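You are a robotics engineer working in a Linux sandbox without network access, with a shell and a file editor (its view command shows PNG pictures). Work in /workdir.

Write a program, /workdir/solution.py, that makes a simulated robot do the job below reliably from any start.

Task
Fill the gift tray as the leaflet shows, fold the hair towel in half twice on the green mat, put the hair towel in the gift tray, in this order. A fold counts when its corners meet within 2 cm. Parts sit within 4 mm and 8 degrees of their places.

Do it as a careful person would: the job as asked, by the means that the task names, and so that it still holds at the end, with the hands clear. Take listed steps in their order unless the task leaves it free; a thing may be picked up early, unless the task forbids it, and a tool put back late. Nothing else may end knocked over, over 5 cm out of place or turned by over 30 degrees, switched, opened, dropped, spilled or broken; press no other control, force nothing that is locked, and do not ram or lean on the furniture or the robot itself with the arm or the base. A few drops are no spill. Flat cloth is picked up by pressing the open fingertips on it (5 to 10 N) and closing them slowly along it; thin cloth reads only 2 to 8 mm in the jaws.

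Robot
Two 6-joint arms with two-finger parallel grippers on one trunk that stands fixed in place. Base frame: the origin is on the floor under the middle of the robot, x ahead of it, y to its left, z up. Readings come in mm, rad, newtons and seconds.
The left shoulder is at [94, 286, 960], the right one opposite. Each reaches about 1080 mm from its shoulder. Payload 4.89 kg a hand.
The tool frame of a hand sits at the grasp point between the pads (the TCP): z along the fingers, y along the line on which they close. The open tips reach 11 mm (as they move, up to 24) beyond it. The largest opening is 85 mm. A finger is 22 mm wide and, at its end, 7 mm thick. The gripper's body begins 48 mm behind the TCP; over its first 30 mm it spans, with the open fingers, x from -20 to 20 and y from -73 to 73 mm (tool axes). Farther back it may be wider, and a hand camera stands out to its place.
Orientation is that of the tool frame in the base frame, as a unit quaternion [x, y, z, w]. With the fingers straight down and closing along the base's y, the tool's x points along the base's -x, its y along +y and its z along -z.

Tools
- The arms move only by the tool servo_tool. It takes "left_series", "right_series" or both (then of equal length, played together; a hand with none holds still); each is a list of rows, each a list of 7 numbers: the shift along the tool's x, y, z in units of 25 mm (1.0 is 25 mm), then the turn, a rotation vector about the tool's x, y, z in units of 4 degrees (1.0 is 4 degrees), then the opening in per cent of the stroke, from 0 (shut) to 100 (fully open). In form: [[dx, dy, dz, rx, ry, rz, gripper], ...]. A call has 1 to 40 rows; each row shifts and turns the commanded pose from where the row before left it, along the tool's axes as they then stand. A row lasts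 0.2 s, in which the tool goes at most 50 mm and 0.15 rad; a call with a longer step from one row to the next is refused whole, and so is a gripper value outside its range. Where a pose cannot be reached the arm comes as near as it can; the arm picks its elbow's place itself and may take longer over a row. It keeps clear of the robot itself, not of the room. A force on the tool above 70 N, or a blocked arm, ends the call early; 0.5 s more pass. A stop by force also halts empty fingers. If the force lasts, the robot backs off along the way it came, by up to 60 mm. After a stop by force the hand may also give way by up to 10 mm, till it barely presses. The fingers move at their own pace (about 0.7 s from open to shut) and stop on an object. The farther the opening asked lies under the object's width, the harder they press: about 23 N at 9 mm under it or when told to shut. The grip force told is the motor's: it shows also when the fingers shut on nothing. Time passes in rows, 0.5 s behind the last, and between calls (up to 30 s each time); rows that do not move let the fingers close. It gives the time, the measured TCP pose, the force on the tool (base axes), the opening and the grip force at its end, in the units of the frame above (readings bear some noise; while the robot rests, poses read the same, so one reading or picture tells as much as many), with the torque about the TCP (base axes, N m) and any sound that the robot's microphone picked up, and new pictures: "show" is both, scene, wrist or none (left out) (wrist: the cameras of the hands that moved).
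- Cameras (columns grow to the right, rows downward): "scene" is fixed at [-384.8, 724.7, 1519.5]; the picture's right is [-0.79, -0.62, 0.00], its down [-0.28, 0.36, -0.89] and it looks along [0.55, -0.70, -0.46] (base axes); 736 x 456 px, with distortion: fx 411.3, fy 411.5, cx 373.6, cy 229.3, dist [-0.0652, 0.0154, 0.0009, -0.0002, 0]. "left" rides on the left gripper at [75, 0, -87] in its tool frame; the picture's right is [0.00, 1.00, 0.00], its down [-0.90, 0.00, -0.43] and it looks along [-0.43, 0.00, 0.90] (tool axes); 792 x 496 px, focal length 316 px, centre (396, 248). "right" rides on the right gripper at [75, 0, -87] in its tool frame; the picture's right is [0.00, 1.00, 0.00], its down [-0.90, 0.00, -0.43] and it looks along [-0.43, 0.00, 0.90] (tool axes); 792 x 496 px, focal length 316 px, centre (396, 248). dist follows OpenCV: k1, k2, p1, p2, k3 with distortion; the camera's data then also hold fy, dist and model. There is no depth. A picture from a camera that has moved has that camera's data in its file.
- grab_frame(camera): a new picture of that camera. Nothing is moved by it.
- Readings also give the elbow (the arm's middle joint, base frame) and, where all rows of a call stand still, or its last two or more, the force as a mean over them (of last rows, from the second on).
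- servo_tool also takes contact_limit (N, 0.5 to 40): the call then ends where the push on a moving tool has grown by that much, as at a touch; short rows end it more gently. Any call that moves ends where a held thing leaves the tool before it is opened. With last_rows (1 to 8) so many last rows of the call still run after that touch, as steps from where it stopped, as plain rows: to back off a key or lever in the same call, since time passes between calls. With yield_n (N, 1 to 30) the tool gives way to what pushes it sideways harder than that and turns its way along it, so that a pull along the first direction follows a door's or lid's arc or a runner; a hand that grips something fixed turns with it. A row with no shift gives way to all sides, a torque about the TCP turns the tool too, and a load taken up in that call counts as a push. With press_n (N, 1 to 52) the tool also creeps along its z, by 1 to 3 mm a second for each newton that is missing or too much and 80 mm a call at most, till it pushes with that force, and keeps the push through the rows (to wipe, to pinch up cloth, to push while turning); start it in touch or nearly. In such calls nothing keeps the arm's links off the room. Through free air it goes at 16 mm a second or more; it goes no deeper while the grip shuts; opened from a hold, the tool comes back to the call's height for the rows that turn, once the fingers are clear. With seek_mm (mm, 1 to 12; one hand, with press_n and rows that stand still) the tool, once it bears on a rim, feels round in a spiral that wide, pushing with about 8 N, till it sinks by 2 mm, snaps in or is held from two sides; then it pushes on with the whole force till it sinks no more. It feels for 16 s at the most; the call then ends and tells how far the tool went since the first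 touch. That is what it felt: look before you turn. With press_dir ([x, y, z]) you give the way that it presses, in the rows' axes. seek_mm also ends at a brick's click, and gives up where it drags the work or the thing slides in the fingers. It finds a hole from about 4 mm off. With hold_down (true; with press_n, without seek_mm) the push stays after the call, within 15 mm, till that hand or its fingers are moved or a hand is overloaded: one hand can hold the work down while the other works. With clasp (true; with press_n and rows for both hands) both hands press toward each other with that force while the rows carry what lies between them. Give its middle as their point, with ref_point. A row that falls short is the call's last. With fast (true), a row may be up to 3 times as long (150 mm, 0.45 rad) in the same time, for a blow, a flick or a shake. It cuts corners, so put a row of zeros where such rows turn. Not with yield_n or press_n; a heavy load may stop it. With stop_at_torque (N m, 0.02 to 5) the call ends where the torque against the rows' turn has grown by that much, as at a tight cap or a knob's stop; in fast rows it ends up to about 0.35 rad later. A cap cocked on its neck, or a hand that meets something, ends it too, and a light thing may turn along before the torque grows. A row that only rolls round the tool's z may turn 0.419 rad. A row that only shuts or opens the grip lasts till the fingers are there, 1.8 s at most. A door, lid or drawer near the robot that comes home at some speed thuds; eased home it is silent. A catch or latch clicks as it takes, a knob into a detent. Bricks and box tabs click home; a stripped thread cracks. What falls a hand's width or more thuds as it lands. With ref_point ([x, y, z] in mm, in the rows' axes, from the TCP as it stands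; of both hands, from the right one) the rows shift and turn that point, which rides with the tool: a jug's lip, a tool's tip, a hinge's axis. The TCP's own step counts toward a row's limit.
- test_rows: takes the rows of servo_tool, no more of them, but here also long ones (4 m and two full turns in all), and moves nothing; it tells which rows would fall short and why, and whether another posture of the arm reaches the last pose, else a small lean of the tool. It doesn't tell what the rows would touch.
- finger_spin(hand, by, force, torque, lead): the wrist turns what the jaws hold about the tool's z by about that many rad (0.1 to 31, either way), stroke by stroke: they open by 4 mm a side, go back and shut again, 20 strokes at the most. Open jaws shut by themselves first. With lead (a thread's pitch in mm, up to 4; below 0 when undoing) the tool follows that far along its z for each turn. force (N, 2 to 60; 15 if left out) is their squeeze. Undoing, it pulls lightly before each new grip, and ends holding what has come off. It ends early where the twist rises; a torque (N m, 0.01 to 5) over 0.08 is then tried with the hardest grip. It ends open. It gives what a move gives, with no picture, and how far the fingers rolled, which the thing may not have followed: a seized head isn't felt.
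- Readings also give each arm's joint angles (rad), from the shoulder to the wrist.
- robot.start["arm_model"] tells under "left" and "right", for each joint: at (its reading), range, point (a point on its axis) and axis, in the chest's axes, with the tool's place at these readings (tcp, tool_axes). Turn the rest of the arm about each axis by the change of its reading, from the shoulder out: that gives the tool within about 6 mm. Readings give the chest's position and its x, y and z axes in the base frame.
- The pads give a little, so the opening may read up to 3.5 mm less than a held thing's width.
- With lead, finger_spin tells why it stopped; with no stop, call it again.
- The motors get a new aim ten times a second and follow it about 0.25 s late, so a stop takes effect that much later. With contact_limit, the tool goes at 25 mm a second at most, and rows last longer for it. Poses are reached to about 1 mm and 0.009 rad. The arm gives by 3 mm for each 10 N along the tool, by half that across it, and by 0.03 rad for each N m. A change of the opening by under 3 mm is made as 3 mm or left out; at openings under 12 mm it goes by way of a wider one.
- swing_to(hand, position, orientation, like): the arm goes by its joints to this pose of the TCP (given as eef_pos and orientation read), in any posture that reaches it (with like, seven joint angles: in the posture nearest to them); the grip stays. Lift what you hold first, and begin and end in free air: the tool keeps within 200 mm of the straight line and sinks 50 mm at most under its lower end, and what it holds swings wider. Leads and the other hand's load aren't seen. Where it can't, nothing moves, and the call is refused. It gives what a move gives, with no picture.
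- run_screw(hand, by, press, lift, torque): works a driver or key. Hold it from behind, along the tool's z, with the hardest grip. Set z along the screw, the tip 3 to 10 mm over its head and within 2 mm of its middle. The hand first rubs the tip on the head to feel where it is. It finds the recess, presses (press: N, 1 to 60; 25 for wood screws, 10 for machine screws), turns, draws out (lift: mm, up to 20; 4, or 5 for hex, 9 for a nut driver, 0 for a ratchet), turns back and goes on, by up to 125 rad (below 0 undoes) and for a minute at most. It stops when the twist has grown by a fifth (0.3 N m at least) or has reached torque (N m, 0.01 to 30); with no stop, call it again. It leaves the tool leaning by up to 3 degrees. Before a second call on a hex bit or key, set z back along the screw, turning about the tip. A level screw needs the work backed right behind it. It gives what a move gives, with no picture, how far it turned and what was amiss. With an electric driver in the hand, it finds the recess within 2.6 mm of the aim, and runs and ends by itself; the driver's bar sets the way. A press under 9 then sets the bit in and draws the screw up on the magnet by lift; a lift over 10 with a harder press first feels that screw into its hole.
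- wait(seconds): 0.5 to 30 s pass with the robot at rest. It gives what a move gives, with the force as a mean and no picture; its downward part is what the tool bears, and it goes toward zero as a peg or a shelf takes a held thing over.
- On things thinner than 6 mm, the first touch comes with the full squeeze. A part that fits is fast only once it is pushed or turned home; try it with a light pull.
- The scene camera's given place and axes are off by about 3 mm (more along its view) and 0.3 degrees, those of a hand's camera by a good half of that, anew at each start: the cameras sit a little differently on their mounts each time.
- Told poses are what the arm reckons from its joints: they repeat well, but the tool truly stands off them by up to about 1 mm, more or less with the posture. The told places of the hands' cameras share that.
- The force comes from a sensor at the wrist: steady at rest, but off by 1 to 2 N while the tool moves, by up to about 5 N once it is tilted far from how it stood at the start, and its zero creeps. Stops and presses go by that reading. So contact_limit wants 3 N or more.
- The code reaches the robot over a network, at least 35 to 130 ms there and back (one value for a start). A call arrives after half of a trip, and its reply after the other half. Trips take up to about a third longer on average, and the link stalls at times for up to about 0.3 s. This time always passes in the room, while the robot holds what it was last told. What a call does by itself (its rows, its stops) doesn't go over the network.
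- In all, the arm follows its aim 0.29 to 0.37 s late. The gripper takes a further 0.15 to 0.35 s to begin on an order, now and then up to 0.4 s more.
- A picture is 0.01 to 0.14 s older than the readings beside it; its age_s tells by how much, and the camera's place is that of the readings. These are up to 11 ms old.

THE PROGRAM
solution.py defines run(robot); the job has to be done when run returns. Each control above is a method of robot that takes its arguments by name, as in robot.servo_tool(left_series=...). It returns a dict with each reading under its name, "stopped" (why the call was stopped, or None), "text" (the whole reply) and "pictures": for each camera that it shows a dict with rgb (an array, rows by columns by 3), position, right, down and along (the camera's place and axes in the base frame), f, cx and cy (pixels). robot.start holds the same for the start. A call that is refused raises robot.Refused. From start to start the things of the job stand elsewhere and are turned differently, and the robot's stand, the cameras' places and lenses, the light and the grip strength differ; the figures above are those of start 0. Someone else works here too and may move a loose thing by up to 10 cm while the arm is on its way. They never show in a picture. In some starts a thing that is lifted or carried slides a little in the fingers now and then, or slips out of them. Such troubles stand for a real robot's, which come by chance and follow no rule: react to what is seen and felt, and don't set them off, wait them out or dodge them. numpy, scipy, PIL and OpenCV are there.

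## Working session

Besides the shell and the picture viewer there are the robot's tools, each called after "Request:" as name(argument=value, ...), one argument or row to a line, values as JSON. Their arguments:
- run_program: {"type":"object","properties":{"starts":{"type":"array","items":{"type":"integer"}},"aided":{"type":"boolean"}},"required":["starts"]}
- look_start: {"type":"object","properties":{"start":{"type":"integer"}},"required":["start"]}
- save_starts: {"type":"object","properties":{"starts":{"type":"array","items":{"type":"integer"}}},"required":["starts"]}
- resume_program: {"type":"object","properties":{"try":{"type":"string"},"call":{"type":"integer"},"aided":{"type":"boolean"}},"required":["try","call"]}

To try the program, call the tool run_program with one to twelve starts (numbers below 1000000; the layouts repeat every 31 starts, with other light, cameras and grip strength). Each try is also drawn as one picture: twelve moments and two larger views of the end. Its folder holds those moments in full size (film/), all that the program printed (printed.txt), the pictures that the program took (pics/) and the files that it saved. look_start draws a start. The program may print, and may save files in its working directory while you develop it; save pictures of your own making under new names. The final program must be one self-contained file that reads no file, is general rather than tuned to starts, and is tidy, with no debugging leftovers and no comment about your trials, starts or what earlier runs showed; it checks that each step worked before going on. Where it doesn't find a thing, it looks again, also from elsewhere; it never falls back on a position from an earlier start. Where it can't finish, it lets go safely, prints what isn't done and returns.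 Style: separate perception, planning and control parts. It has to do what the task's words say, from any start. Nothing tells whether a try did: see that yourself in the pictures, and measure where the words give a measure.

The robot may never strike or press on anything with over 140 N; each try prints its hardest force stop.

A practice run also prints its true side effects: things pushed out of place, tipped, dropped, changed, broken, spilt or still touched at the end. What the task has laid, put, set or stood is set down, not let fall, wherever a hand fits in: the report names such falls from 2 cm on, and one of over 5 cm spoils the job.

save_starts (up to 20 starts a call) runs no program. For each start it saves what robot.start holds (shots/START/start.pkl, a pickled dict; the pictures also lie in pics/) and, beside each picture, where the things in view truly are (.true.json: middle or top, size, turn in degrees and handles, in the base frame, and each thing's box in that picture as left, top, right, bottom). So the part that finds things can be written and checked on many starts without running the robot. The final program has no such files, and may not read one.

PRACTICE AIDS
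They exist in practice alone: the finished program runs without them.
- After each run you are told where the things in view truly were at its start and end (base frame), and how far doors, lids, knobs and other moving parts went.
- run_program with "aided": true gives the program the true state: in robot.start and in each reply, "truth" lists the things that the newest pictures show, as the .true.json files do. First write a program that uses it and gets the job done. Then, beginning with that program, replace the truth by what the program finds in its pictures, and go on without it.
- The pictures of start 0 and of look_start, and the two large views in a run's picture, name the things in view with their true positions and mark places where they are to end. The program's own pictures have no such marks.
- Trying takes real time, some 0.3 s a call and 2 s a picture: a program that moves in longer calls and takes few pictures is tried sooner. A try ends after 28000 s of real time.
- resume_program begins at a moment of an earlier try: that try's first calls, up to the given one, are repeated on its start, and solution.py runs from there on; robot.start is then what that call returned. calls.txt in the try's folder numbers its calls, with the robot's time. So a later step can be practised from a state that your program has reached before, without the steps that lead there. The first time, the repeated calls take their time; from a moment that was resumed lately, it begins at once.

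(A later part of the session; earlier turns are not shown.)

```bash
cd /workdir; cat src/d_plan2.py src/e_control.py
```

```text
# Openings in mm with which a pinch takes the top layer of two, a single layer, and both layers of two.
NIP, PINCH, GRASP = 26.0, 47.0, 52.0


def finger_depth(axes, opening):
    """How far the lowest corner of the fingertips is under the grasp point."""
    return float(np.abs(axes[2]) @ [11, opening / 2 + 7, FINGER_TIP])


def fingertips(xy, height, axes, opening=4.0):
    """The pose that has the fingertips over a point, their lowest corner at a height above the table."""
    return Pose(at(xy - FINGER_TIP * axes[:2, 2], TABLE + height + finger_depth(axes, opening)), axes)


def drawn_back(pose, distance, rise):
    """A pose that is higher and farther back from where the leaning fingers point."""
    return pose.shifted(at(-distance * unit(pose.R[:2, 2]), rise))


def pressed(grip):
    """The lowest pose to which a hand may go when it feels for the cloth."""
    return grip.raised(MAT_TOP + finger_depth(grip.R, PINCH) - 6)


def descents(grips):
    return {h: [grip.raised(SAFE), pressed(grip)] for h, grip in grips.items()}


def plan_place(mat):
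    """The place for the open towel: across the robot, on the mat, and as near to the middle of the reach as it can be.

    Where that is across the mat as well, it lies between the table's front edge and the leaflet.
    """
    square = mat if abs(wrap(mat.yaw)) < 55 * DEG else mat.moved(16, 0).facing([1.0, 0.0], np.pi / 2)
    extent = np.abs(mat.facing(square.u, np.pi / 2).local(mat.corners(MAT_SIZE))).max(0)
    slack = np.maximum(extent - [TOWEL_WIDTH / 2, TOWEL_LENGTH / 2 + 6], 0)
    return square.moved(*np.clip(square.local([793.0, 0.0]), -slack, [slack[0], 0]))


@dataclass
class Spreading:
    """A hand's part in lifting the towel by two corners and trailing it on to a place, away (1) or back (-1)."""
    hand: str
    grip: Pose
    axes: np.ndarray
    place: Frame
    sense: float

    def way(self, half):
        """Where the towel is stretched, where the trailing starts, and the trailing itself."""
        profile = [(-50 * self.sense, 320), (-176, 252), (-150, 236), (-94, 198), (88, 25), (114, 10)]
        return [fingertips(self.place.point(self.sense * u, SIDE[self.hand] * half), height, self.axes)
                for u, height in profile]

    def legs(self, half):
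        """The whole way, from above the grip, for hands that start twice `half` apart."""
        above = self.grip.raised(SAFE)
        return [above, pressed(self.grip), above, *self.way(half)[:2], self.way(half)[0], *self.way(195)]


def times_held(xy, held):
    """In how many rounds on end the corner at a place was held; `held` pairs the last round's places with counts."""
    return max((times for place, times in held if length(place - xy) < 90), default=0)


def corner_pairs(cloth, place, held, missed):
    """Pairs of the outline's tips, left one first, those likeliest to span an uppermost long edge first."""
    def doubt(pair):
        left, right = (corner.tip for corner in pair)
        span = abs(length(left - right) - TOWEL_LENGTH) + 100 * (abs(length(left - right) - TOWEL_WIDTH) < 25)
        blunt = sum(max(corner.angle / DEG - 105, 0) for corner in pair)
        misses = sum(length(tip - xy) < 50 for tip in (left, right) for xy in missed)
        striped = max(cloth.stripe_between(left, right) - 0.4, 0) / 0.6
        times = times_held(left, held), times_held(right, held)
        stale = all(times) * (200 - 150 * striped) + np.interp(times, (1, 2, 3), (0, 150, 400)).sum()
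        return span + 2.5 * blunt + 100 * misses + stale - (90 + 600 * max(cloth.share - 0.65, 0)) * striped

    pairs = itertools.combinations(sorted(cloth.tips(), key=lambda corner: -place.local(corner.tip)[1]), 2)
    return sorted(((left, right) for left, right in pairs if length(left.tip - right.tip) > 150), key=doubt)


def spreadings(room, place, sense, hand, corner, partner):
    """A hand's workable ways to take a corner, the best first: upright and shutting along the edge to be held."""
    along, across = sorted(corner.edges, key=lambda edge: -edge @ (partner.tip - corner.tip))
    inward = unit(along + unit(along + across) * (1.3 if corner.angle > 70 * DEG else 9))
    spots = corner.tip + np.outer([31, 42, 55, 70], inward)
    spot = spots[np.argmax(room.mat.local(spots)[:, 0] > TABLE_EDGE + 16)]
    lining_up = wrap(place.yaw - SIDE[hand] * np.pi / 2 - bearing(along))
    half = min(length(corner.tip - partner.tip) / 2 - 28, 160)
    failures = collections.Counter()
    turns = itertools.product((0, 20, -20, 45, -45, 70, -70, 90), (0, 14, -14, 26, -26, 38, -38, -48), (0, 180))
    for twist, tilt, about in sorted(turns, key=lambda t: abs(t[0]) + abs(t[1]) + t[2] / 20):
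        yaw = bearing(along) + (SIDE[hand] * 90 + twist + about) * DEG
        grip = fingertips(spot, 2, tool_axes(yaw, tilt * DEG), PINCH)
        if not (failures[twist, about] < 2 and room.has_footing(grip)
                and room.allows_tracks(descents({hand: grip}), spare=room.SPARE)):
            continue
        for lean, aside in itertools.product((20, 32, 44, 54), (0, 25, -25, 55, 80)):
            axes = swing(heading(place.yaw + SIDE[hand] * aside * DEG), lean * DEG) @ tool_axes(yaw + lining_up)
            spreading = Spreading(hand, grip, axes, place, sense)
            if room.allows_legs({hand: spreading.legs(half)}):
                yield spreading
                break
        else:
            failures[twist, about] += 1


def plan_opening(room, place, pairs):
    """Both hands' parts for the first pair of corners that can be lifted, and half their distance at the start.

    The held edge is laid down on the side where it was picked up, or else it would stay turned over as a flap.
    """
    for left, right in pairs:
        side = np.sign(leftward(right.tip - left.tip) @ (left.outward + right.outward))
        for sense in (side, -side):
            options = [itertools.islice(spreadings(room, place, sense, *choice), 5)
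                       for choice in (("left", left, right), ("right", right, left))]
            for both in itertools.product(*options):
                half = min(length(both[0].grip.p - both[1].grip.p) / 2, 160)
                if room.allows_legs({spreading.hand: spreading.legs(half) for spreading in both}):
                    return both, half
    return None


def lengthwise_ways(room, sheet, strip, hand):
    """A hand's workable ways from the middle of a short edge up, and down again to leave a strip; the easiest first."""
    start = sheet.frame.facing(unit(strip.u - [0.5, 0]) if abs(strip.u @ sheet.frame.u) < 0.5 else strip.u)
    across, along = start.local((sheet.corners[2:] if hand == "left" else sheet.corners[:2]).mean(0))
    side = np.sign(along)
    slack = side * np.clip((TOWEL_LENGTH - sheet.sides[2:].mean()) / 2, 0, 6)
    swivel, top = wrap(strip.yaw - start.yaw), strip.point(114, 0)
    turning = [(Frame(start.o + share * (top - start.o), start.yaw + share * swivel), 170, 16 + 9 * share, 0)
               for share in np.arange(0, 1, 12 * DEG / abs(swivel))] if abs(swivel) > DEG else []
    laying = [(strip.moved(u, 0), height, roll, 0) for u, height, roll in
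              ((114, 148, 25), (65, 121, 30), (28, 86, 38), (-34, 23, 48), (-54, 5.5, 50))]
    path = [(start, 7, 0, 1), (start.moved(5, 0), 97, 14, 0.45), *turning, *laying]
    options = itertools.product((1.0, 0.8, 0.6, 0.4), range(-32, 25, 8), range(-40, 41, 8), (0, 180))
    for awkward, share, first, last, about in sorted(
            (60 * (1 - share) + abs(first - 5) + abs(last - first) / 4 + abs(last - 5) / 2 + about / 60, share, first, last, about)
            for share, first, last, about in options):
        def pose(frame, height, roll, skew):
            yaw = frame.yaw + (skew * 18 - side * 90) * DEG
            tilt = np.interp(roll, (14, 25 if turning else 38), (first, last)) * DEG
            axes = swing(frame.u, share * roll * DEG) @ swing(heading(yaw), tilt) @ tool_axes(yaw + about * DEG)
            return fingertips(frame.point(across + 5.5 - 6 * share, along - 28 * side + slack * (roll > 0)), height, axes)

        if all(room.allows({hand: pose(*path[k])}, room.SPARE) for k in (0, -1, -5)):
            way = [pose(*stage) for stage in path]
            if room.has_footing(way[0]) and room.allows_legs(descents({hand: way[0]}), {hand: way + [drawn_back(way[-1], 45, 84)]}):
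                yield awkward, way, (share, first, last, about)


def strip_places(room, sheet):
    """Where the towel may be laid when folded once, on the mat and with its left end toward the tray; the best first."""
    if sheet.frame.u @ room.mat.u > 0.7:
        strips = [sheet.frame.moved(u, v) for u in range(-65, 86, 25) for v in (0, -26 - room.mat.local(sheet.frame.o)[1])]
    else:
        strips = [room.mat.moved(u, v) for u in range(49, 98, 16) for v in (16, 24, 31)]
    places = []
    for strip in strips:
        corners = strip.moved(4, 0).corners((TOWEL_WIDTH / 2 + 16, TOWEL_LENGTH + 20))
        sequel = room.mat.holds(strip.o, np.subtract(MAT_SIZE, TOWEL_WIDTH / 2 + 4)) and plan_crosswise_fold(room, Sheet(corners))
        if sequel:
            places.append((2 * sequel.awkward + abs(room.tray.local(strip.o)[0] - BAY) / 8 + abs(sheet.frame.local(strip.o)[1]) / 20, strip))
    return sorted(places, key=lambda place: place[0])


def plan_lengthwise_fold(room, sheet):
    """Both hands' ways and the frame of the strip that they leave, or None."""
    best = (np.inf, None)
    for trouble, strip in strip_places(room, sheet)[:12]:
        options = [itertools.islice(lengthwise_ways(room, sheet, strip, hand), 3) for hand in HANDS]
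        for left, right in itertools.product(*options) if trouble < best[0] else []:
            ways, awkward = {"left": left[1], "right": right[1]}, trouble + left[0] + right[0]
            if awkward < best[0] and room.allows_legs(descents({h: way[0] for h, way in ways.items()}), ways):
                best = (awkward, (ways, strip)); dbg = (*room.mat.local(strip.o).round().astype(int).tolist(), round(wrap(strip.yaw - sheet.frame.yaw) / DEG), left[2], right[2])
    if best[1]: note(' F1', str(dbg).replace(' ', ''), end='')
    return best[1]


@dataclass
class Carry:
    """A hand's way to carry the strip's left end over to the right one, whose outer corner is the frame's."""
    hand: str
    frame: Frame
    span: float
    about: float
    first: float  # degrees that the fingers lean across the strip at the start,
    last: float  # and at the end
    roll: float  # degrees that they come to lean the way they go, to reach the right end,
    onset: float  # beginning so far from it

    SHORT, HOP, FARTHEST = 104.0, 4.0, 44.0

    @property
    def awkward(self):
        return abs(self.first) + abs(self.last - self.first) + self.roll / 3 + self.onset / 10

    @property
    def grip(self):
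        return self.pose(self.span - 38.5, 11, GRASP, 0.0)

    def pose(self, v, height, opening=10.0, share=1.0):
        """The fingertips so far from the right end, after a share of the way over."""
        frame, tilt = self.frame, self.first + share * (self.last - self.first)
        roll = self.roll * np.clip(1 - v / self.onset, 0, 1) ** 1.5
        axes = swing(-frame.v, roll * DEG) @ swing(frame.u, tilt * DEG) @ tool_axes(frame.yaw + self.about)
        return fingertips(frame.point(-34 + 3 * share, v), height, axes, opening)

    def arc(self, further=0.0):
        angles = np.linspace(0, np.pi, 13)[1:]
        return [self.pose(np.interp(share, (0, 1), (self.span - 38.5, self.SHORT)) - further, 11 + 23 * share + rise, share=share)
                for share, rise in zip((1 - np.cos(angles)) / 2, 90 * np.sin(angles))]

    def hop(self, further):
        """The arc's last part over again, that much further on; pulled along low, the whole towel would slide."""
        return self.arc(further)[-4:]

    def away(self):
        return [self.pose(v, height, 50) for v, height in ((0, 34), (-8, 74), (-8, 134))]


def plan_crosswise_fold(room, strip):
    """The least awkward way to carry one end of the strip over to the other, or None."""
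    left, right = strip.corners[2], strip.corners[1]
    frame = Frame(right, bearing(left - right) - np.pi / 2)
    options = itertools.product(room.nearest(strip.frame.o), (0, np.pi), (0, 12, -12, 22, 32), (0, 12, 22, 32),
                                (0, 12, 22, 28, 34, 42), (130, 230))
    for carry in sorted((Carry(hand, frame, length(left - right), *rest) for hand, *rest in options), key=lambda c: c.awkward):
        hand, way = carry.hand, carry.arc() + carry.hop(Carry.FARTHEST + 2 * STRIPE) + carry.away()
        if (room.has_footing(carry.grip) and room.allows_tracks({hand: [pressed(carry.grip), *carry.away()]})
                and room.allows_legs(descents({hand: carry.grip}), {hand: way})):
            note_f2[:] = [hand[0], carry.first, carry.last, carry.roll, round(carry.about), carry.onset]
            return carry
    return None


def plan_sweep(room, frame):
    """A hand and the way on which its spread fingertips brush just over the folded towel, out to its open end."""
    for tilt, hand, side in itertools.product((0, -15, 15, -30, 30), room.nearest(frame.o), (1, -1)):
        axes = swing(frame.v, tilt * DEG) @ tool_axes(frame.yaw + side * np.pi / 2)
        way = [fingertips(frame.point(-58, v), height, axes) for v, height in ((140, 60), (140, 30), (85, 30), (40, 38), (-5, 38), (-5, 90))]
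        if room.allows_legs({hand: [way[0].raised(SAFE), *way]}):
            return hand, way
    return None


def spatula(yaw, roll, tilt=0.0):
    """Fingers that shut along a heading and point back along it by `roll`, so that one lies under the other."""
    return swing(heading(yaw), -roll * DEG) @ tool_axes(yaw - np.pi / 2, tilt * DEG)


def towing(spine, tray, lane, first, tilt, roll):
    """Ways that tow the folded towel by its spine: up to the tray's side, over its wall, down in the bay, and away."""
    gate = tray.point(lane, -185)
    run = length(gate - spine.o)
    handles = [spine.o, spine.point(0, 0.1 * run), gate - 0.4 * run * tray.v + 0.12 * ((gate - spine.o) @ tray.u) * tray.u, gate]
    approach, tail = [], spine.point(0, -120)
    for share in np.linspace(0, 1, 11)[1:]:
        head = np.array([(1 - share) ** 3, 3 * share * (1 - share) ** 2, 3 * share ** 2 * (1 - share), share ** 3]) @ handles
        tail = head - 120 * unit(head - tail)
        rise = max(0.0, 2 * share - 1)
        approach.append(Pose(at(head, TABLE + 50 + 45 * rise),
                             spatula(bearing(head - tail), 45 * (1 - rise), np.interp(share, (0, 0.5), (first, tilt)))))
    along = tray.yaw + np.pi / 2
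    over = [Pose(at(tray.point(lane, v), TABLE + 95), spatula(along, 0, tilt)) for v in (-100, 82)]
    down, *out = (Pose(at(tray.point(lane, v), TRAY_FLOOR + height), spatula(along, roll, tilt / 2))
                  for v, height in ((64, 38), (82, 66), (95, 135)))
    return approach, over, [down], out


def plan_stowing(room, packet, tray):
    """A hand, its pose just before the folded towel's spine, and the ways that tow it into the bay.

    The towel hangs askew where the fingers come to lean more than when they took it, so they keep that much aside.
    """
    spine = Frame(packet.corners[2:].mean(0), packet.frame.yaw)
    for roll, first, tilt, aside, hand in itertools.product((35, 30, 25, 20), (0, 10, 16), (0, 10, 20, 30), (1.1, 0.5, 0), HANDS):
        ready = Pose(at(spine.point(0, 20), MAT_TOP + 42), spatula(spine.yaw + np.pi / 2, 45, first))
        ways = towing(spine, tray, BAY - aside * (tilt - first), first, tilt, roll)
        taking = [ready.shifted(at(-v * spine.v, -z)) for v, z in ((0, 16), (39, 23))]
        if room.allows_legs({hand: [ready.raised(SAFE), *taking]}, *({hand: way} for way in ways)):
            note(f' tow {hand[0]}{first},{tilt},{roll},{aside}', end='')
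            return hand, ready, ways
    return None


def plan_slide(room, start, goal):
    """A hand, and the poses between which its spread fingers push the cloth from one frame to another."""
    for tilt, hand, about in itertools.product((0, 15, 30), room.nearest((start.o + goal.o) / 2), (0, 180)):
        axes = tool_axes(start.yaw + about * DEG, (-1) ** (about > 0) * tilt * DEG)
        first = Pose(at(start.o, TABLE + 75), axes)
        last = Pose(at(goal.o, TABLE + 75), turn(UP, wrap(goal.yaw - start.yaw)) @ axes)
        if room.allows_legs(descents({hand: first}), {hand: [pressed(last), last.raised(SAFE)]}):
            return hand, first, last
    raise Setback("the towel is out of reach")


def plan_trailing(room, hand, start, place):
    """A way on which one hand lifts the towel till it hangs free and then trails it on to a place; or None."""
    onward, facing = unit(place.o - start.p[:2]), bearing(-start.R[:, 0])
    ends = [(0, 190), (0, -190), (80, 170), (80, -170), (-70, 170), (-70, -170), (100, 0), (-70, 0)]
    lines = sorted((place.point(*end) - place.o for end in ends), key=lambda line: unit(line) @ onward < -0.4)
    for line, height, lean, turned in itertools.product(lines, (420, 300), (0, 20, 35, 50), (0, 45, -45, 90, -90, 180)):
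        axes = swing(room.outward(hand, place.o), lean * DEG) @ tool_axes(facing + turned * DEG)
        above = [start.raised(max(start.p[2], SAFE)), Pose(at(start.p[:2] - 60 * room.outward(hand, start.p[:2]), TABLE + height), axes)]
        way = [*above, fingertips(place.o - 0.8 * line, height, axes), fingertips(place.o + line, 25, axes)]
        if room.allows({hand: way[-1]}, room.SPARE) and room.allows_legs({hand: way}):
            return way
    return None


def plan_fetching(room, cloth, place, missed):
    """A hand and a grip, at a corner if it can be, from which it can trail the towel on to a place."""
    spots = sorted(cloth.inner_spots(), key=lambda spot: sum(length(spot - xy) < 40 for xy in missed))
    for spot, lean, turned in itertools.product(spots, (0, 15, 30), (0, 90, -90, 45, -45)):
        for hand in room.nearest((spot + place.o) / 2):
            grip = fingertips(spot, 2, swing(room.outward(hand, spot), lean * DEG) @ tool_axes(place.yaw + turned * DEG), PINCH)
            if room.has_footing(grip) and room.allows_legs(descents({hand: grip})) and plan_trailing(room, hand, grip, place):
                return hand, grip
    raise Setback("the towel is out of reach")


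# ================================================================= control

class Hands:
    """Turns poses in the base frame into servo rows and keeps the latest readings."""

    GIVE = 0.3  # mm that the arm yields along the tool for each newton

    def __init__(self, robot, room):
        self.robot, self.room = robot, room
        self.reply = robot.start
        self.aim = {h: self.pose(h) for h in HANDS}
        self.jaws = {h: min(self.opening(h), STROKE) for h in HANDS}
        self.camera_error = {h: np.zeros(3) for h in HANDS}
        self.gains = {}

    def pose(self, hand):
        return Pose(np.array(self.reply[hand + "_eef_pos"], float),
                    Rotation.from_quat(self.reply[hand + "_orientation"]).as_matrix())

    def opening(self, hand):
        return float(self.reply[hand + "_opening"])

    def force(self, hand):
        return np.array(self.reply[hand + "_wrist_force"], float)

    def view(self, hand):
        picture = grab(self, hand)["pictures"][hand]
        settings = picture, self.opening(hand), self.pose(hand).R @ self.camera_error[hand]
        if self.gains.get(hand) is None and self.room.mat is not None:
            self.gains[hand] = white_balance(View(*settings), self.room.mat)
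        return View(*settings, self.gains.get(hand))

    def rows(self, hand, poses, openings):
        rows, now = [], self.aim[hand]
        for pose, opening in zip(poses, openings):
            shift = now.R.T @ (pose.p - now.p) / 25.0
            spin = Rotation.from_matrix(now.R.T @ pose.R).as_rotvec(degrees=True) / 4.0
            rows.append([float(v) for v in (*shift, *spin, np.clip(opening / STROKE * 100, 0, 100))])
            now = pose
        return rows

    def play(self, tracks, jaws=None, **options):
        """Run the tracks, with one opening or one for each row in `jaws`; False if they were stopped."""
        if not self.room.allows_tracks(tracks, self.aim):
            note_fail(self, tracks)
            raise Setback("the arms cannot take that way")
        count = len(next(iter(tracks.values())))
        jaws = {h: np.broadcast_to((jaws or {}).get(h, self.jaws[h]), count) for h in tracks}
        for first in range(0, count, 40):
            part = slice(first, first + 40)
            series = {h + "_series": self.rows(h, tracks[h][part], jaws[h][part]) for h in tracks}
            try:
                self.reply = self.robot.servo_tool(**series, **options)
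            except self.robot.Refused as refusal:
                raise Setback(str(refusal)) from refusal
            for hand in tracks:
                aim, now = tracks[hand][part][-1], self.pose(hand)
                if "press_n" in options:
                    aim = now.shifted(-self.GIVE * options["press_n"] * UP)
                elif self.reply["stopped"] or length(aim.p - now.p) > 2.5 or aim.angle_to(now) > 0.02:
                    aim = now
                self.aim[hand], self.jaws[hand] = aim, float(jaws[hand][part][-1])
            if self.reply["stopped"]:
                note_stop(self, options)
                return False
        return True

    def tracks(self, ways, speed, eased=False):
        return make_tracks({h: [self.aim[h], *way] for h, way in ways.items()}, speed, eased)

    def move(self, ways, speed=240.0, jaws=None, eased=False, **options):
        """Go through each hand's waypoints; anything that stops the hands on the way is a setback."""
        if not self.play(self.tracks(ways, speed, eased), jaws, **options):
            raise Setback(self.reply["stopped"])

    def feel(self, hand, goal, limit, speed=25.0):
        """Go toward a pose till the hand meets something; True if it did."""
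        return not self.play(self.tracks({hand: [goal]}, speed), contact_limit=limit)

    def set_jaws(self, openings, rows=1, rest=2):
        """Change the openings over so many rows, with the hands at rest."""
        jaws = {h: np.r_[np.linspace(self.jaws[h], v, rows + 1)[1:], [v] * rest] for h, v in openings.items()}
        return self.play({h: [self.aim[h]] * (rows + rest) for h in openings}, jaws)

    def travel(self, choices, jaws=None):
        """Go to the first of the given sets of goals that can be reached, with any other hand out of the way."""
        room = self.room
        rests = {h: room.rest(h) for h in HANDS}
        idle = {h: rest for h, rest in rests.items() if length(self.aim[h].p - rest.p) > 5}
        for goals in choices:
            if not room.allows({**rests, **goals}, room.SPARE / 2):
                continue
            legs = [room.route(self.aim, {**idle, **goals})]
            if None in legs:
                legs = [room.route(self.aim, rests), room.route(rests, goals)]
            if None not in legs:
                if not all(self.play(tracks, jaws) for tracks in legs):
                    raise Setback(self.reply["stopped"])
                return goals
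        raise Setback("no way to get there")

    def rise(self, hand):
        """Rise from the table, drawing the arm in where it is at the end of its reach."""
        now = self.aim[hand]
        for rise in (SAFE - now.p[2]) * UP - np.outer([0, 30, 60], at(self.room.outward(hand, now.p[:2]), 0.0)):
            tracks = self.tracks({hand: [now.shifted(rise)]}, 100)
            if rise[2] > 0 and self.room.allows_tracks(tracks, self.aim):
                self.play(tracks)
                break

    def withdraw(self, hand):
        """Rise and, where there is a way, go to rest."""
        self.rise(hand)
        tracks = self.room.route(self.aim, {hand: self.room.rest(hand)})
        if tracks:
            self.play(tracks)

    def retire(self):
        """Open the fingers and take both hands well away from the work."""
        for hand in sorted(HANDS, key=lambda h: -self.aim[h].p[2]):
            with contextlib.suppress(Setback):
                self.set_jaws({hand: max(self.opening(hand) + 12, 35)})
                self.withdraw(hand)

    def look(self, target, height, yaws, hands=HANDS, slants=(0, 10, 20, 30, 40), lead=12.0, jaws=None):
        """A view of a point on the table, as straight from above as the arms allow."""
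        choices = [{h: viewpoint(target, height, yaw, toward, slant * DEG, lead * DEG)}
                   for slant in slants for h in self.room.nearest(target, hands) for yaw in yaws
                   for toward in (heading(yaw), self.room.outward(h, target))]
        hand, = self.travel(choices, jaws)
        return self.view(hand)

    def look_around(self, target, height):
        """Views of a point on the table that slant in from three sides."""
        sights = [(h, bearing(self.room.outward(h, target)) + yaw * DEG, lean * DEG)
                  for lean in (0, 15, 30) for h in self.room.nearest(target) for yaw in (0, 180, 45, -45)]
        for hand, yaw, lean in sights:
            ways = np.tan(lean) * self.room.outward(hand, target) + 0.3 * heading(yaw + np.array([120, 0, -120]) * DEG).T
            poses = [viewpoint(target, height, yaw, unit(way), np.arctan(length(way)), 0.0) for way in ways]
            if self.room.allows_legs({hand: poses}):
                return [self.view(*self.travel([{hand: pose}], {hand: 0.0})) for pose in poses]
        return []

    def calibrate(self, hand, spot, height):
        """Find the camera's offset on its mount: it changes sides when the hand turns round under it."""
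        ahead = bearing(spot - self.room.arms[hand].base[:2])
        views, axes = [], []
        for side in (1, -1):
            yaws = ahead + side * np.array([90, 70, 110]) * DEG
            views.append(self.look(spot, height, yaws, [hand], slants=[0], lead=0.0))
            axes.append(self.pose(hand).R[:2, :2])
        shift = view_shift(*views, Frame(spot, ahead), 0.4 * height)
        if shift is not None:
            self.camera_error[hand][:2] += np.linalg.solve(axes[0] - axes[1], shift)

    def pinch(self, hand, lean):
        """Press the open fingers on the cloth and shut them, the one toward `lean` staying put; True if they hold."""
        start, opening = self.aim[hand], self.jaws[hand]
        jaws = np.r_[np.linspace(opening, 0, 11)[1:], 0, 0]
        shut = opening - np.maximum(np.r_[opening, jaws[:-1]], 10)
        shut_fully = self.play({hand: [start.shifted(at(lean, 0.0) * gone / 2) for gone in shut]}, {hand: jaws},
                               press_n=7, press_dir=[float(v) for v in -start.R[2]])
        return shut_fully and self.holds_cloth(hand) and self.opening(hand) > 2.8

    def holds_cloth(self, hand):
        return self.jaws[hand] == 0 and 1.2 < self.opening(hand) < 19
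```

```bash
cd /workdir; cat src/f_tray.py
```

```text
# ================================================================= the job

class Bench:
    """Finds the mat and the tray, and keeps the room's record of them up to date."""

    def __init__(self, hands):
        self.hands, self.room = hands, hands.room

    def survey(self):
        """Find the mat and the tray from high above, tilting the cameras further where they are not seen."""
        hands, views = self.hands, []
        for height, tilt in ((440, 12), (480, 30), (480, -10)):
            goals = {h: Pose(at(hands.aim[h].p, TABLE + height), tool_axes(0.0, tilt * DEG)) for h in HANDS}
            near = {h: goal.toward(self.room.rest(h).raised(goal.p[2]), 0.5) for h, goal in goals.items()}
            hands.travel([goals, near], jaws=dict.fromkeys(HANDS, 0.0))
            views += [hands.view(h) for h in HANDS]
            found = find_mat_and_tray(views)
            if found:
                self.room.mat, self.room.tray = found
                return
        raise Setback("the mat and the tray are not to be seen")

    def look_at_tray(self, turns=0):
        """A view of the tray's front row and the parts before it, which also brings the tray's frame up to date."""
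        for attempt in range(3):
            tray = self.room.tray
            yaws = tray.yaw + np.roll([0, 180, 90, -90], -turns - attempt) * DEG
            view = self.hands.look(tray.point(WELL_ROW - 10, 0), 340, yaws)
            tray = fit_tray(view, tray, 18.0)
            if tray:
                self.room.tray = tray
                return view
            self.survey()
        raise Setback("the tray is not to be seen")


class Filler:
    """Puts the bottles and the soap into the tray's front row."""

    LOOK_HEIGHT = 255.0
    LIFT, HIGH_LIFT = 37.0, 91.0  # to clear the tray's walls, and the standing bottles too
    TRIES = 7

    def __init__(self, hands, bench):
        self.hands, self.bench, self.room = hands, bench, hands.room
        ends = self.room.tray.point(WELL_ROW, np.array([-150, 150]))
        self.hand = min(HANDS, key=lambda h: np.linalg.norm(ends - self.room.arms[h].base[:2], axis=1).max())
        self.places = dict.fromkeys(PARTS)
        self.upset = set()  # parts that may have fallen over
        self.cramped = set()  # parts that have to be moved into the open before they can be gripped as usual

    def fill(self):
        """Put in each part that is not yet in its place, and tell which ones are still missing."""
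        missing = self.take_stock()
        if missing:
            self.room.filled = False
            self.hands.calibrate(self.hand, self.room.tray.point(WELL_ROW, 0), self.LOOK_HEIGHT)
        for _ in range(2):
            for part in missing:
                self.persist(part)
            missing = missing and self.take_stock()
        self.room.filled = True
        return missing

    def persist(self, part):
        for attempt in range(self.TRIES):
            try:
                if (part not in self.upset and attempt < 2) or self.stand_up(part, attempt == 4 or part in self.cramped):
                    self.put_in(part)
                return
            except Setback as setback:
                print(f"Trying again: {setback}")
                self.let_go()

    def take_stock(self, turns=0):
        """Note where the parts stand, and tell which of them are not in their places."""
        view = self.bench.look_at_tray(turns)
        for part in PARTS:
            was_seated = self.is_seated(part, 7)
            self.places[part] = find_part(view, part, self.room.tray.moved(WELL_ROW, 0), (360, 560))
            if was_seated and not self.is_seated(part, 7):
                self.places[part] = self.find_at_seat(part) or self.places[part]
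        note_stock(self)
        return [part for part in PARTS if part in self.upset or not self.is_seated(part, 7)]

    def find_at_seat(self, part):
        return find_part(self.look_down(self.seat(part).o), part, self.seat(part), (120, 120), TRAY_FLOOR)

    def seat(self, part):
        return self.room.tray.moved(WELL_ROW, part.seat)

    def is_seated(self, part, within):
        place, seat = self.places[part], self.seat(part)
        return (place is not None and length(place.o - seat.o) < within
                and (part.hue is not None or abs(wrap(place.yaw - seat.yaw, np.pi)) < 8 * DEG))

    def floor(self, xy):
        return TRAY_FLOOR if self.room.tray.holds(xy, TRAY_SIZE) else TABLE

    def other_bottles(self, part):
        return [place.o for other, place in self.places.items() if place and other is not part and other.hue is not None]

    def along_row(self):
        """The two ways to hold the hand across the row, the one nearer to its present turn first."""
        facing = bearing(-self.hands.aim[self.hand].R[:, 0])
        return sorted(self.room.tray.yaw + np.array([90, -90]) * DEG, key=lambda yaw: abs(wrap(yaw - facing)))

    def look_down(self, xy):
        return self.hands.look(xy, self.LOOK_HEIGHT, self.along_row(), [self.hand], slants=(0, 8, 16), lead=0.0)

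    def look_at_seat(self, part):
        """Take the tray's frame anew, from straight above a part's seat."""
        for attempt in range(3):
            tray = fit_tray(self.look_down(self.seat(part).o), self.room.tray)
            if tray:
                self.room.tray = tray
                return
            self.take_stock()
        raise Setback("the tray is not to be seen")

    def locate(self, part):
        """The part's place as seen from straight above it."""
        for attempt in range(4):
            known = self.places[part]
            if known:
                place = self.places[part] = find_part(self.look_down(known.o), part, known, (240, 240), self.floor(known.o))
                if place and length(place.o - known.o) < 12:
                    return place
            if not self.places[part]:
                self.take_stock(attempt + 1)
        self.upset.add(part)
        raise Setback(f"the {part.name} is not seen standing")

    def put_in(self, part):
        self.look_at_seat(part)
        place = self.locate(part)
        origin = self.pick(part, place)
        seat = Pose(at(self.seat(part).o, TRAY_FLOOR + part.grip), tool_axes(self.along_row()[0]))
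        self.set_down(part, seat)
        if not self.is_home(part, seat):
            self.set_down(part, origin)
            raise Setback(f"the {part.name} does not go into its place")
        self.let_go()
        self.places[part] = self.find_at_seat(part)
        note_seat(self, part)
        if not self.is_seated(part, 4.5):
            raise Setback(f"the {part.name} does not sit in its place")
        self.upset.discard(part)

    def pick(self, part, place):
        """Grip a standing part from above; the pose in which that was done."""
        hands, hand, opening = self.hands, self.hand, part.width + 13
        yaws = place.yaw + np.array([90, -90]) * DEG if part.hue is None else self.along_row()[0] + np.arange(0, 360, 15) * DEG
        yaws = sorted(yaws, key=lambda yaw: abs(wrap(yaw - self.along_row()[0]))
                      - min(finger_room(place.o, yaw, opening, self.other_bottles(part)), 10))
        height = self.floor(place.o) + part.grip
        above = hands.travel([{hand: Pose(at(place.o, height + 65), tool_axes(yaw))} for yaw in yaws], {hand: opening})[hand]
        now = find_part(hands.view(hand), part, place, (240, 240), self.floor(place.o))
        if now and length(now.o - place.o) > 13:
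            self.places[part] = now
            raise Setback(f"the {part.name} has moved")
        self.upset.add(part)
        if jaw_room(self.room.tray, above.raised(height), opening) < 0:
            self.cramped.add(part)
            raise Setback(f"the {part.name} stands too near the tray's wall")
        hands.move({hand: [above.raised(height + 40)]})
        if hands.feel(hand, above.raised(height), 6):
            raise Setback(f"the fingers met something above the {part.name}")
        self.grip(hand, part, part.width)
        return hands.aim[hand]

    def grip(self, hand, part, width):
        self.hands.set_jaws({hand: width - 12}, rows=3, rest=3)
        if abs(self.hands.opening(hand) - width + 1.5) > 4:
            raise Setback(f"the {part.name} is not in the jaws")

    def set_down(self, part, goal):
        """Carry the held part, as low as the other things allow, and lower it till it stands on something."""
        hands, hand, start = self.hands, self.hand, self.hands.aim[self.hand]
        way = low_way(start.p[:2], goal.p[:2], self.other_bottles(part), 43 if part.hue is not None else 52)
        height = TABLE + part.grip + part.slide + (self.LIFT if way else self.HIGH_LIFT)
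        stops = [Pose(at(xy, height), axes) for xy, axes in zip(way or [start.p, goal.p], (start.R, goal.R, goal.R))]
        note_carry(self, part, way, stops)
        hands.move({hand: [*stops, goal.raised(part.rim + part.grip + part.slide + 6)]}, 120)
        for limit in (4, 6, 8):
            hands.feel(hand, goal.shifted(-2 * UP), limit, 20)
            if abs(hands.opening(hand) - part.width + 1.5) > 4:
                raise Setback(f"the {part.name} slipped from the fingers")
            if hands.pose(hand).p[2] < goal.p[2] + 8 or hands.force(hand)[2] > 3:
                return

    def is_home(self, part, seat):
        """Whether the held part is down in its seat. One that has slid in the fingers gets there early."""
        hands, hand = self.hands, self.hand
        early = hands.pose(hand).p[2] - seat.p[2]
        if early < 8:
            return True
        tray = fit_tray(hands.view(hand), self.room.tray)
        note(' EARLY', part.name, round(early, 1), hands.force(hand).round(), tray and self.room.tray.local(tray.o).round(1), end='')
        if tray is None or length(tray.point(WELL_ROW, part.seat) - seat.p[:2]) > 5:
            return False
        if early > part.rim - TRAY_FLOOR - 3:
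            hands.play({hand: [hands.aim[hand]] * 2}, press_n=8, seek_mm=4)
            note(' SEEK', (hands.pose(hand).p - seat.p).round(1), hands.reply['text'][:160], end='')
        return hands.pose(hand).p[2] - seat.p[2] < part.slide

    def let_go(self):
        """Lower whatever is held till it stands, open the fingers and rise."""
        hands = self.hands
        for hand in HANDS:
            if hands.opening(hand) > hands.jaws[hand] + 5 and hands.force(hand)[2] < 2 and hands.aim[hand].p[2] > TABLE + 75:
                hands.feel(hand, hands.aim[hand].raised(TABLE + 35), 5)
            if hands.aim[hand].p[2] < SAFE:
                hands.set_jaws({hand: hands.opening(hand) + 12}, rows=2)
                hands.rise(hand)

    def search(self, part):
        """The pose of a part that may have fallen over or rolled away, or None."""
        hands, tray = self.hands, self.room.tray
        last = self.places[part] or self.seat(part)
        tried = self.other_bottles(part) if part.hue is None else []
        for u, v in ((-130, 0), (0, 0), (-130, -300), (-130, 300), (100, -300), (100, 300), (-130, -600)):
            try:
                view = hands.look(tray.point(u, v), 400, tray.yaw + np.array([0, 2, 1, -1]) * 90 * DEG)
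            except Setback:
                continue
            standing = find_part(view, part, last, (360, 560))
            for near in patches(view, part, last)[:4] + ([standing.o] if standing else []):
                if self.room.mat.local(near)[0] < LEAFLET_FOOT and all(length(near - xy) > 25 for xy in tried):
                    tried.append(near)
                    pose = find_fallen(hands.look_around(near, 280), part, near, self.floor(near))
                    note_fallen(self, part, pose, near)
                    if pose:
                        return pose
        return None

    def stand_up(self, part, anyway):
        """Bring a part to stand, in the empty bay unless it stands already; False if it is lost."""
        self.take_stock()
        for go in range(3):
            pose = self.search(part)
            if pose is None:
                return False
            self.places[part] = Frame(pose.p[:2], 0.0)
            standing = pose.R[2, 2] > 0.9 and pose.p[2] < self.floor(pose.p) + part.height / 2 + 12
            if standing and (go or not anyway):
                return True
            self.retrieve(part, pose)
        raise Setback(f"the {part.name} does not stand")

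    def retrieve(self, part, lying):
        hands, plan = self.hands, plan_retrieval(self.room, part, lying, self.other_bottles(part))
        if plan is None:
            raise Setback(f"the {part.name} lies out of reach")
        hand, width, grip, down = plan
        hands.travel([{hand: grip.raised(SAFE)}], {hand: width + 16})
        hands.feel(hand, grip.shifted(-4 * UP), 4)
        hands.move({hand: [hands.aim[hand].shifted(1.5 * UP)]})
        self.grip(hand, part, width)
        hands.move({hand: [grip.raised(SAFE), down.raised(SAFE), down.shifted(25 * UP)]}, 120)
        hands.feel(hand, down.shifted(-12 * UP), 4, 15)
        hands.set_jaws({hand: width + 16}, rows=4)
        hands.feel(hand, down.shifted(20 * UP - 40 * down.R[:, 2]), 8)
        hands.rise(hand)
        self.places[part] = self.room.tray.moved(BAY, 0)
        self.cramped.discard(part)
```

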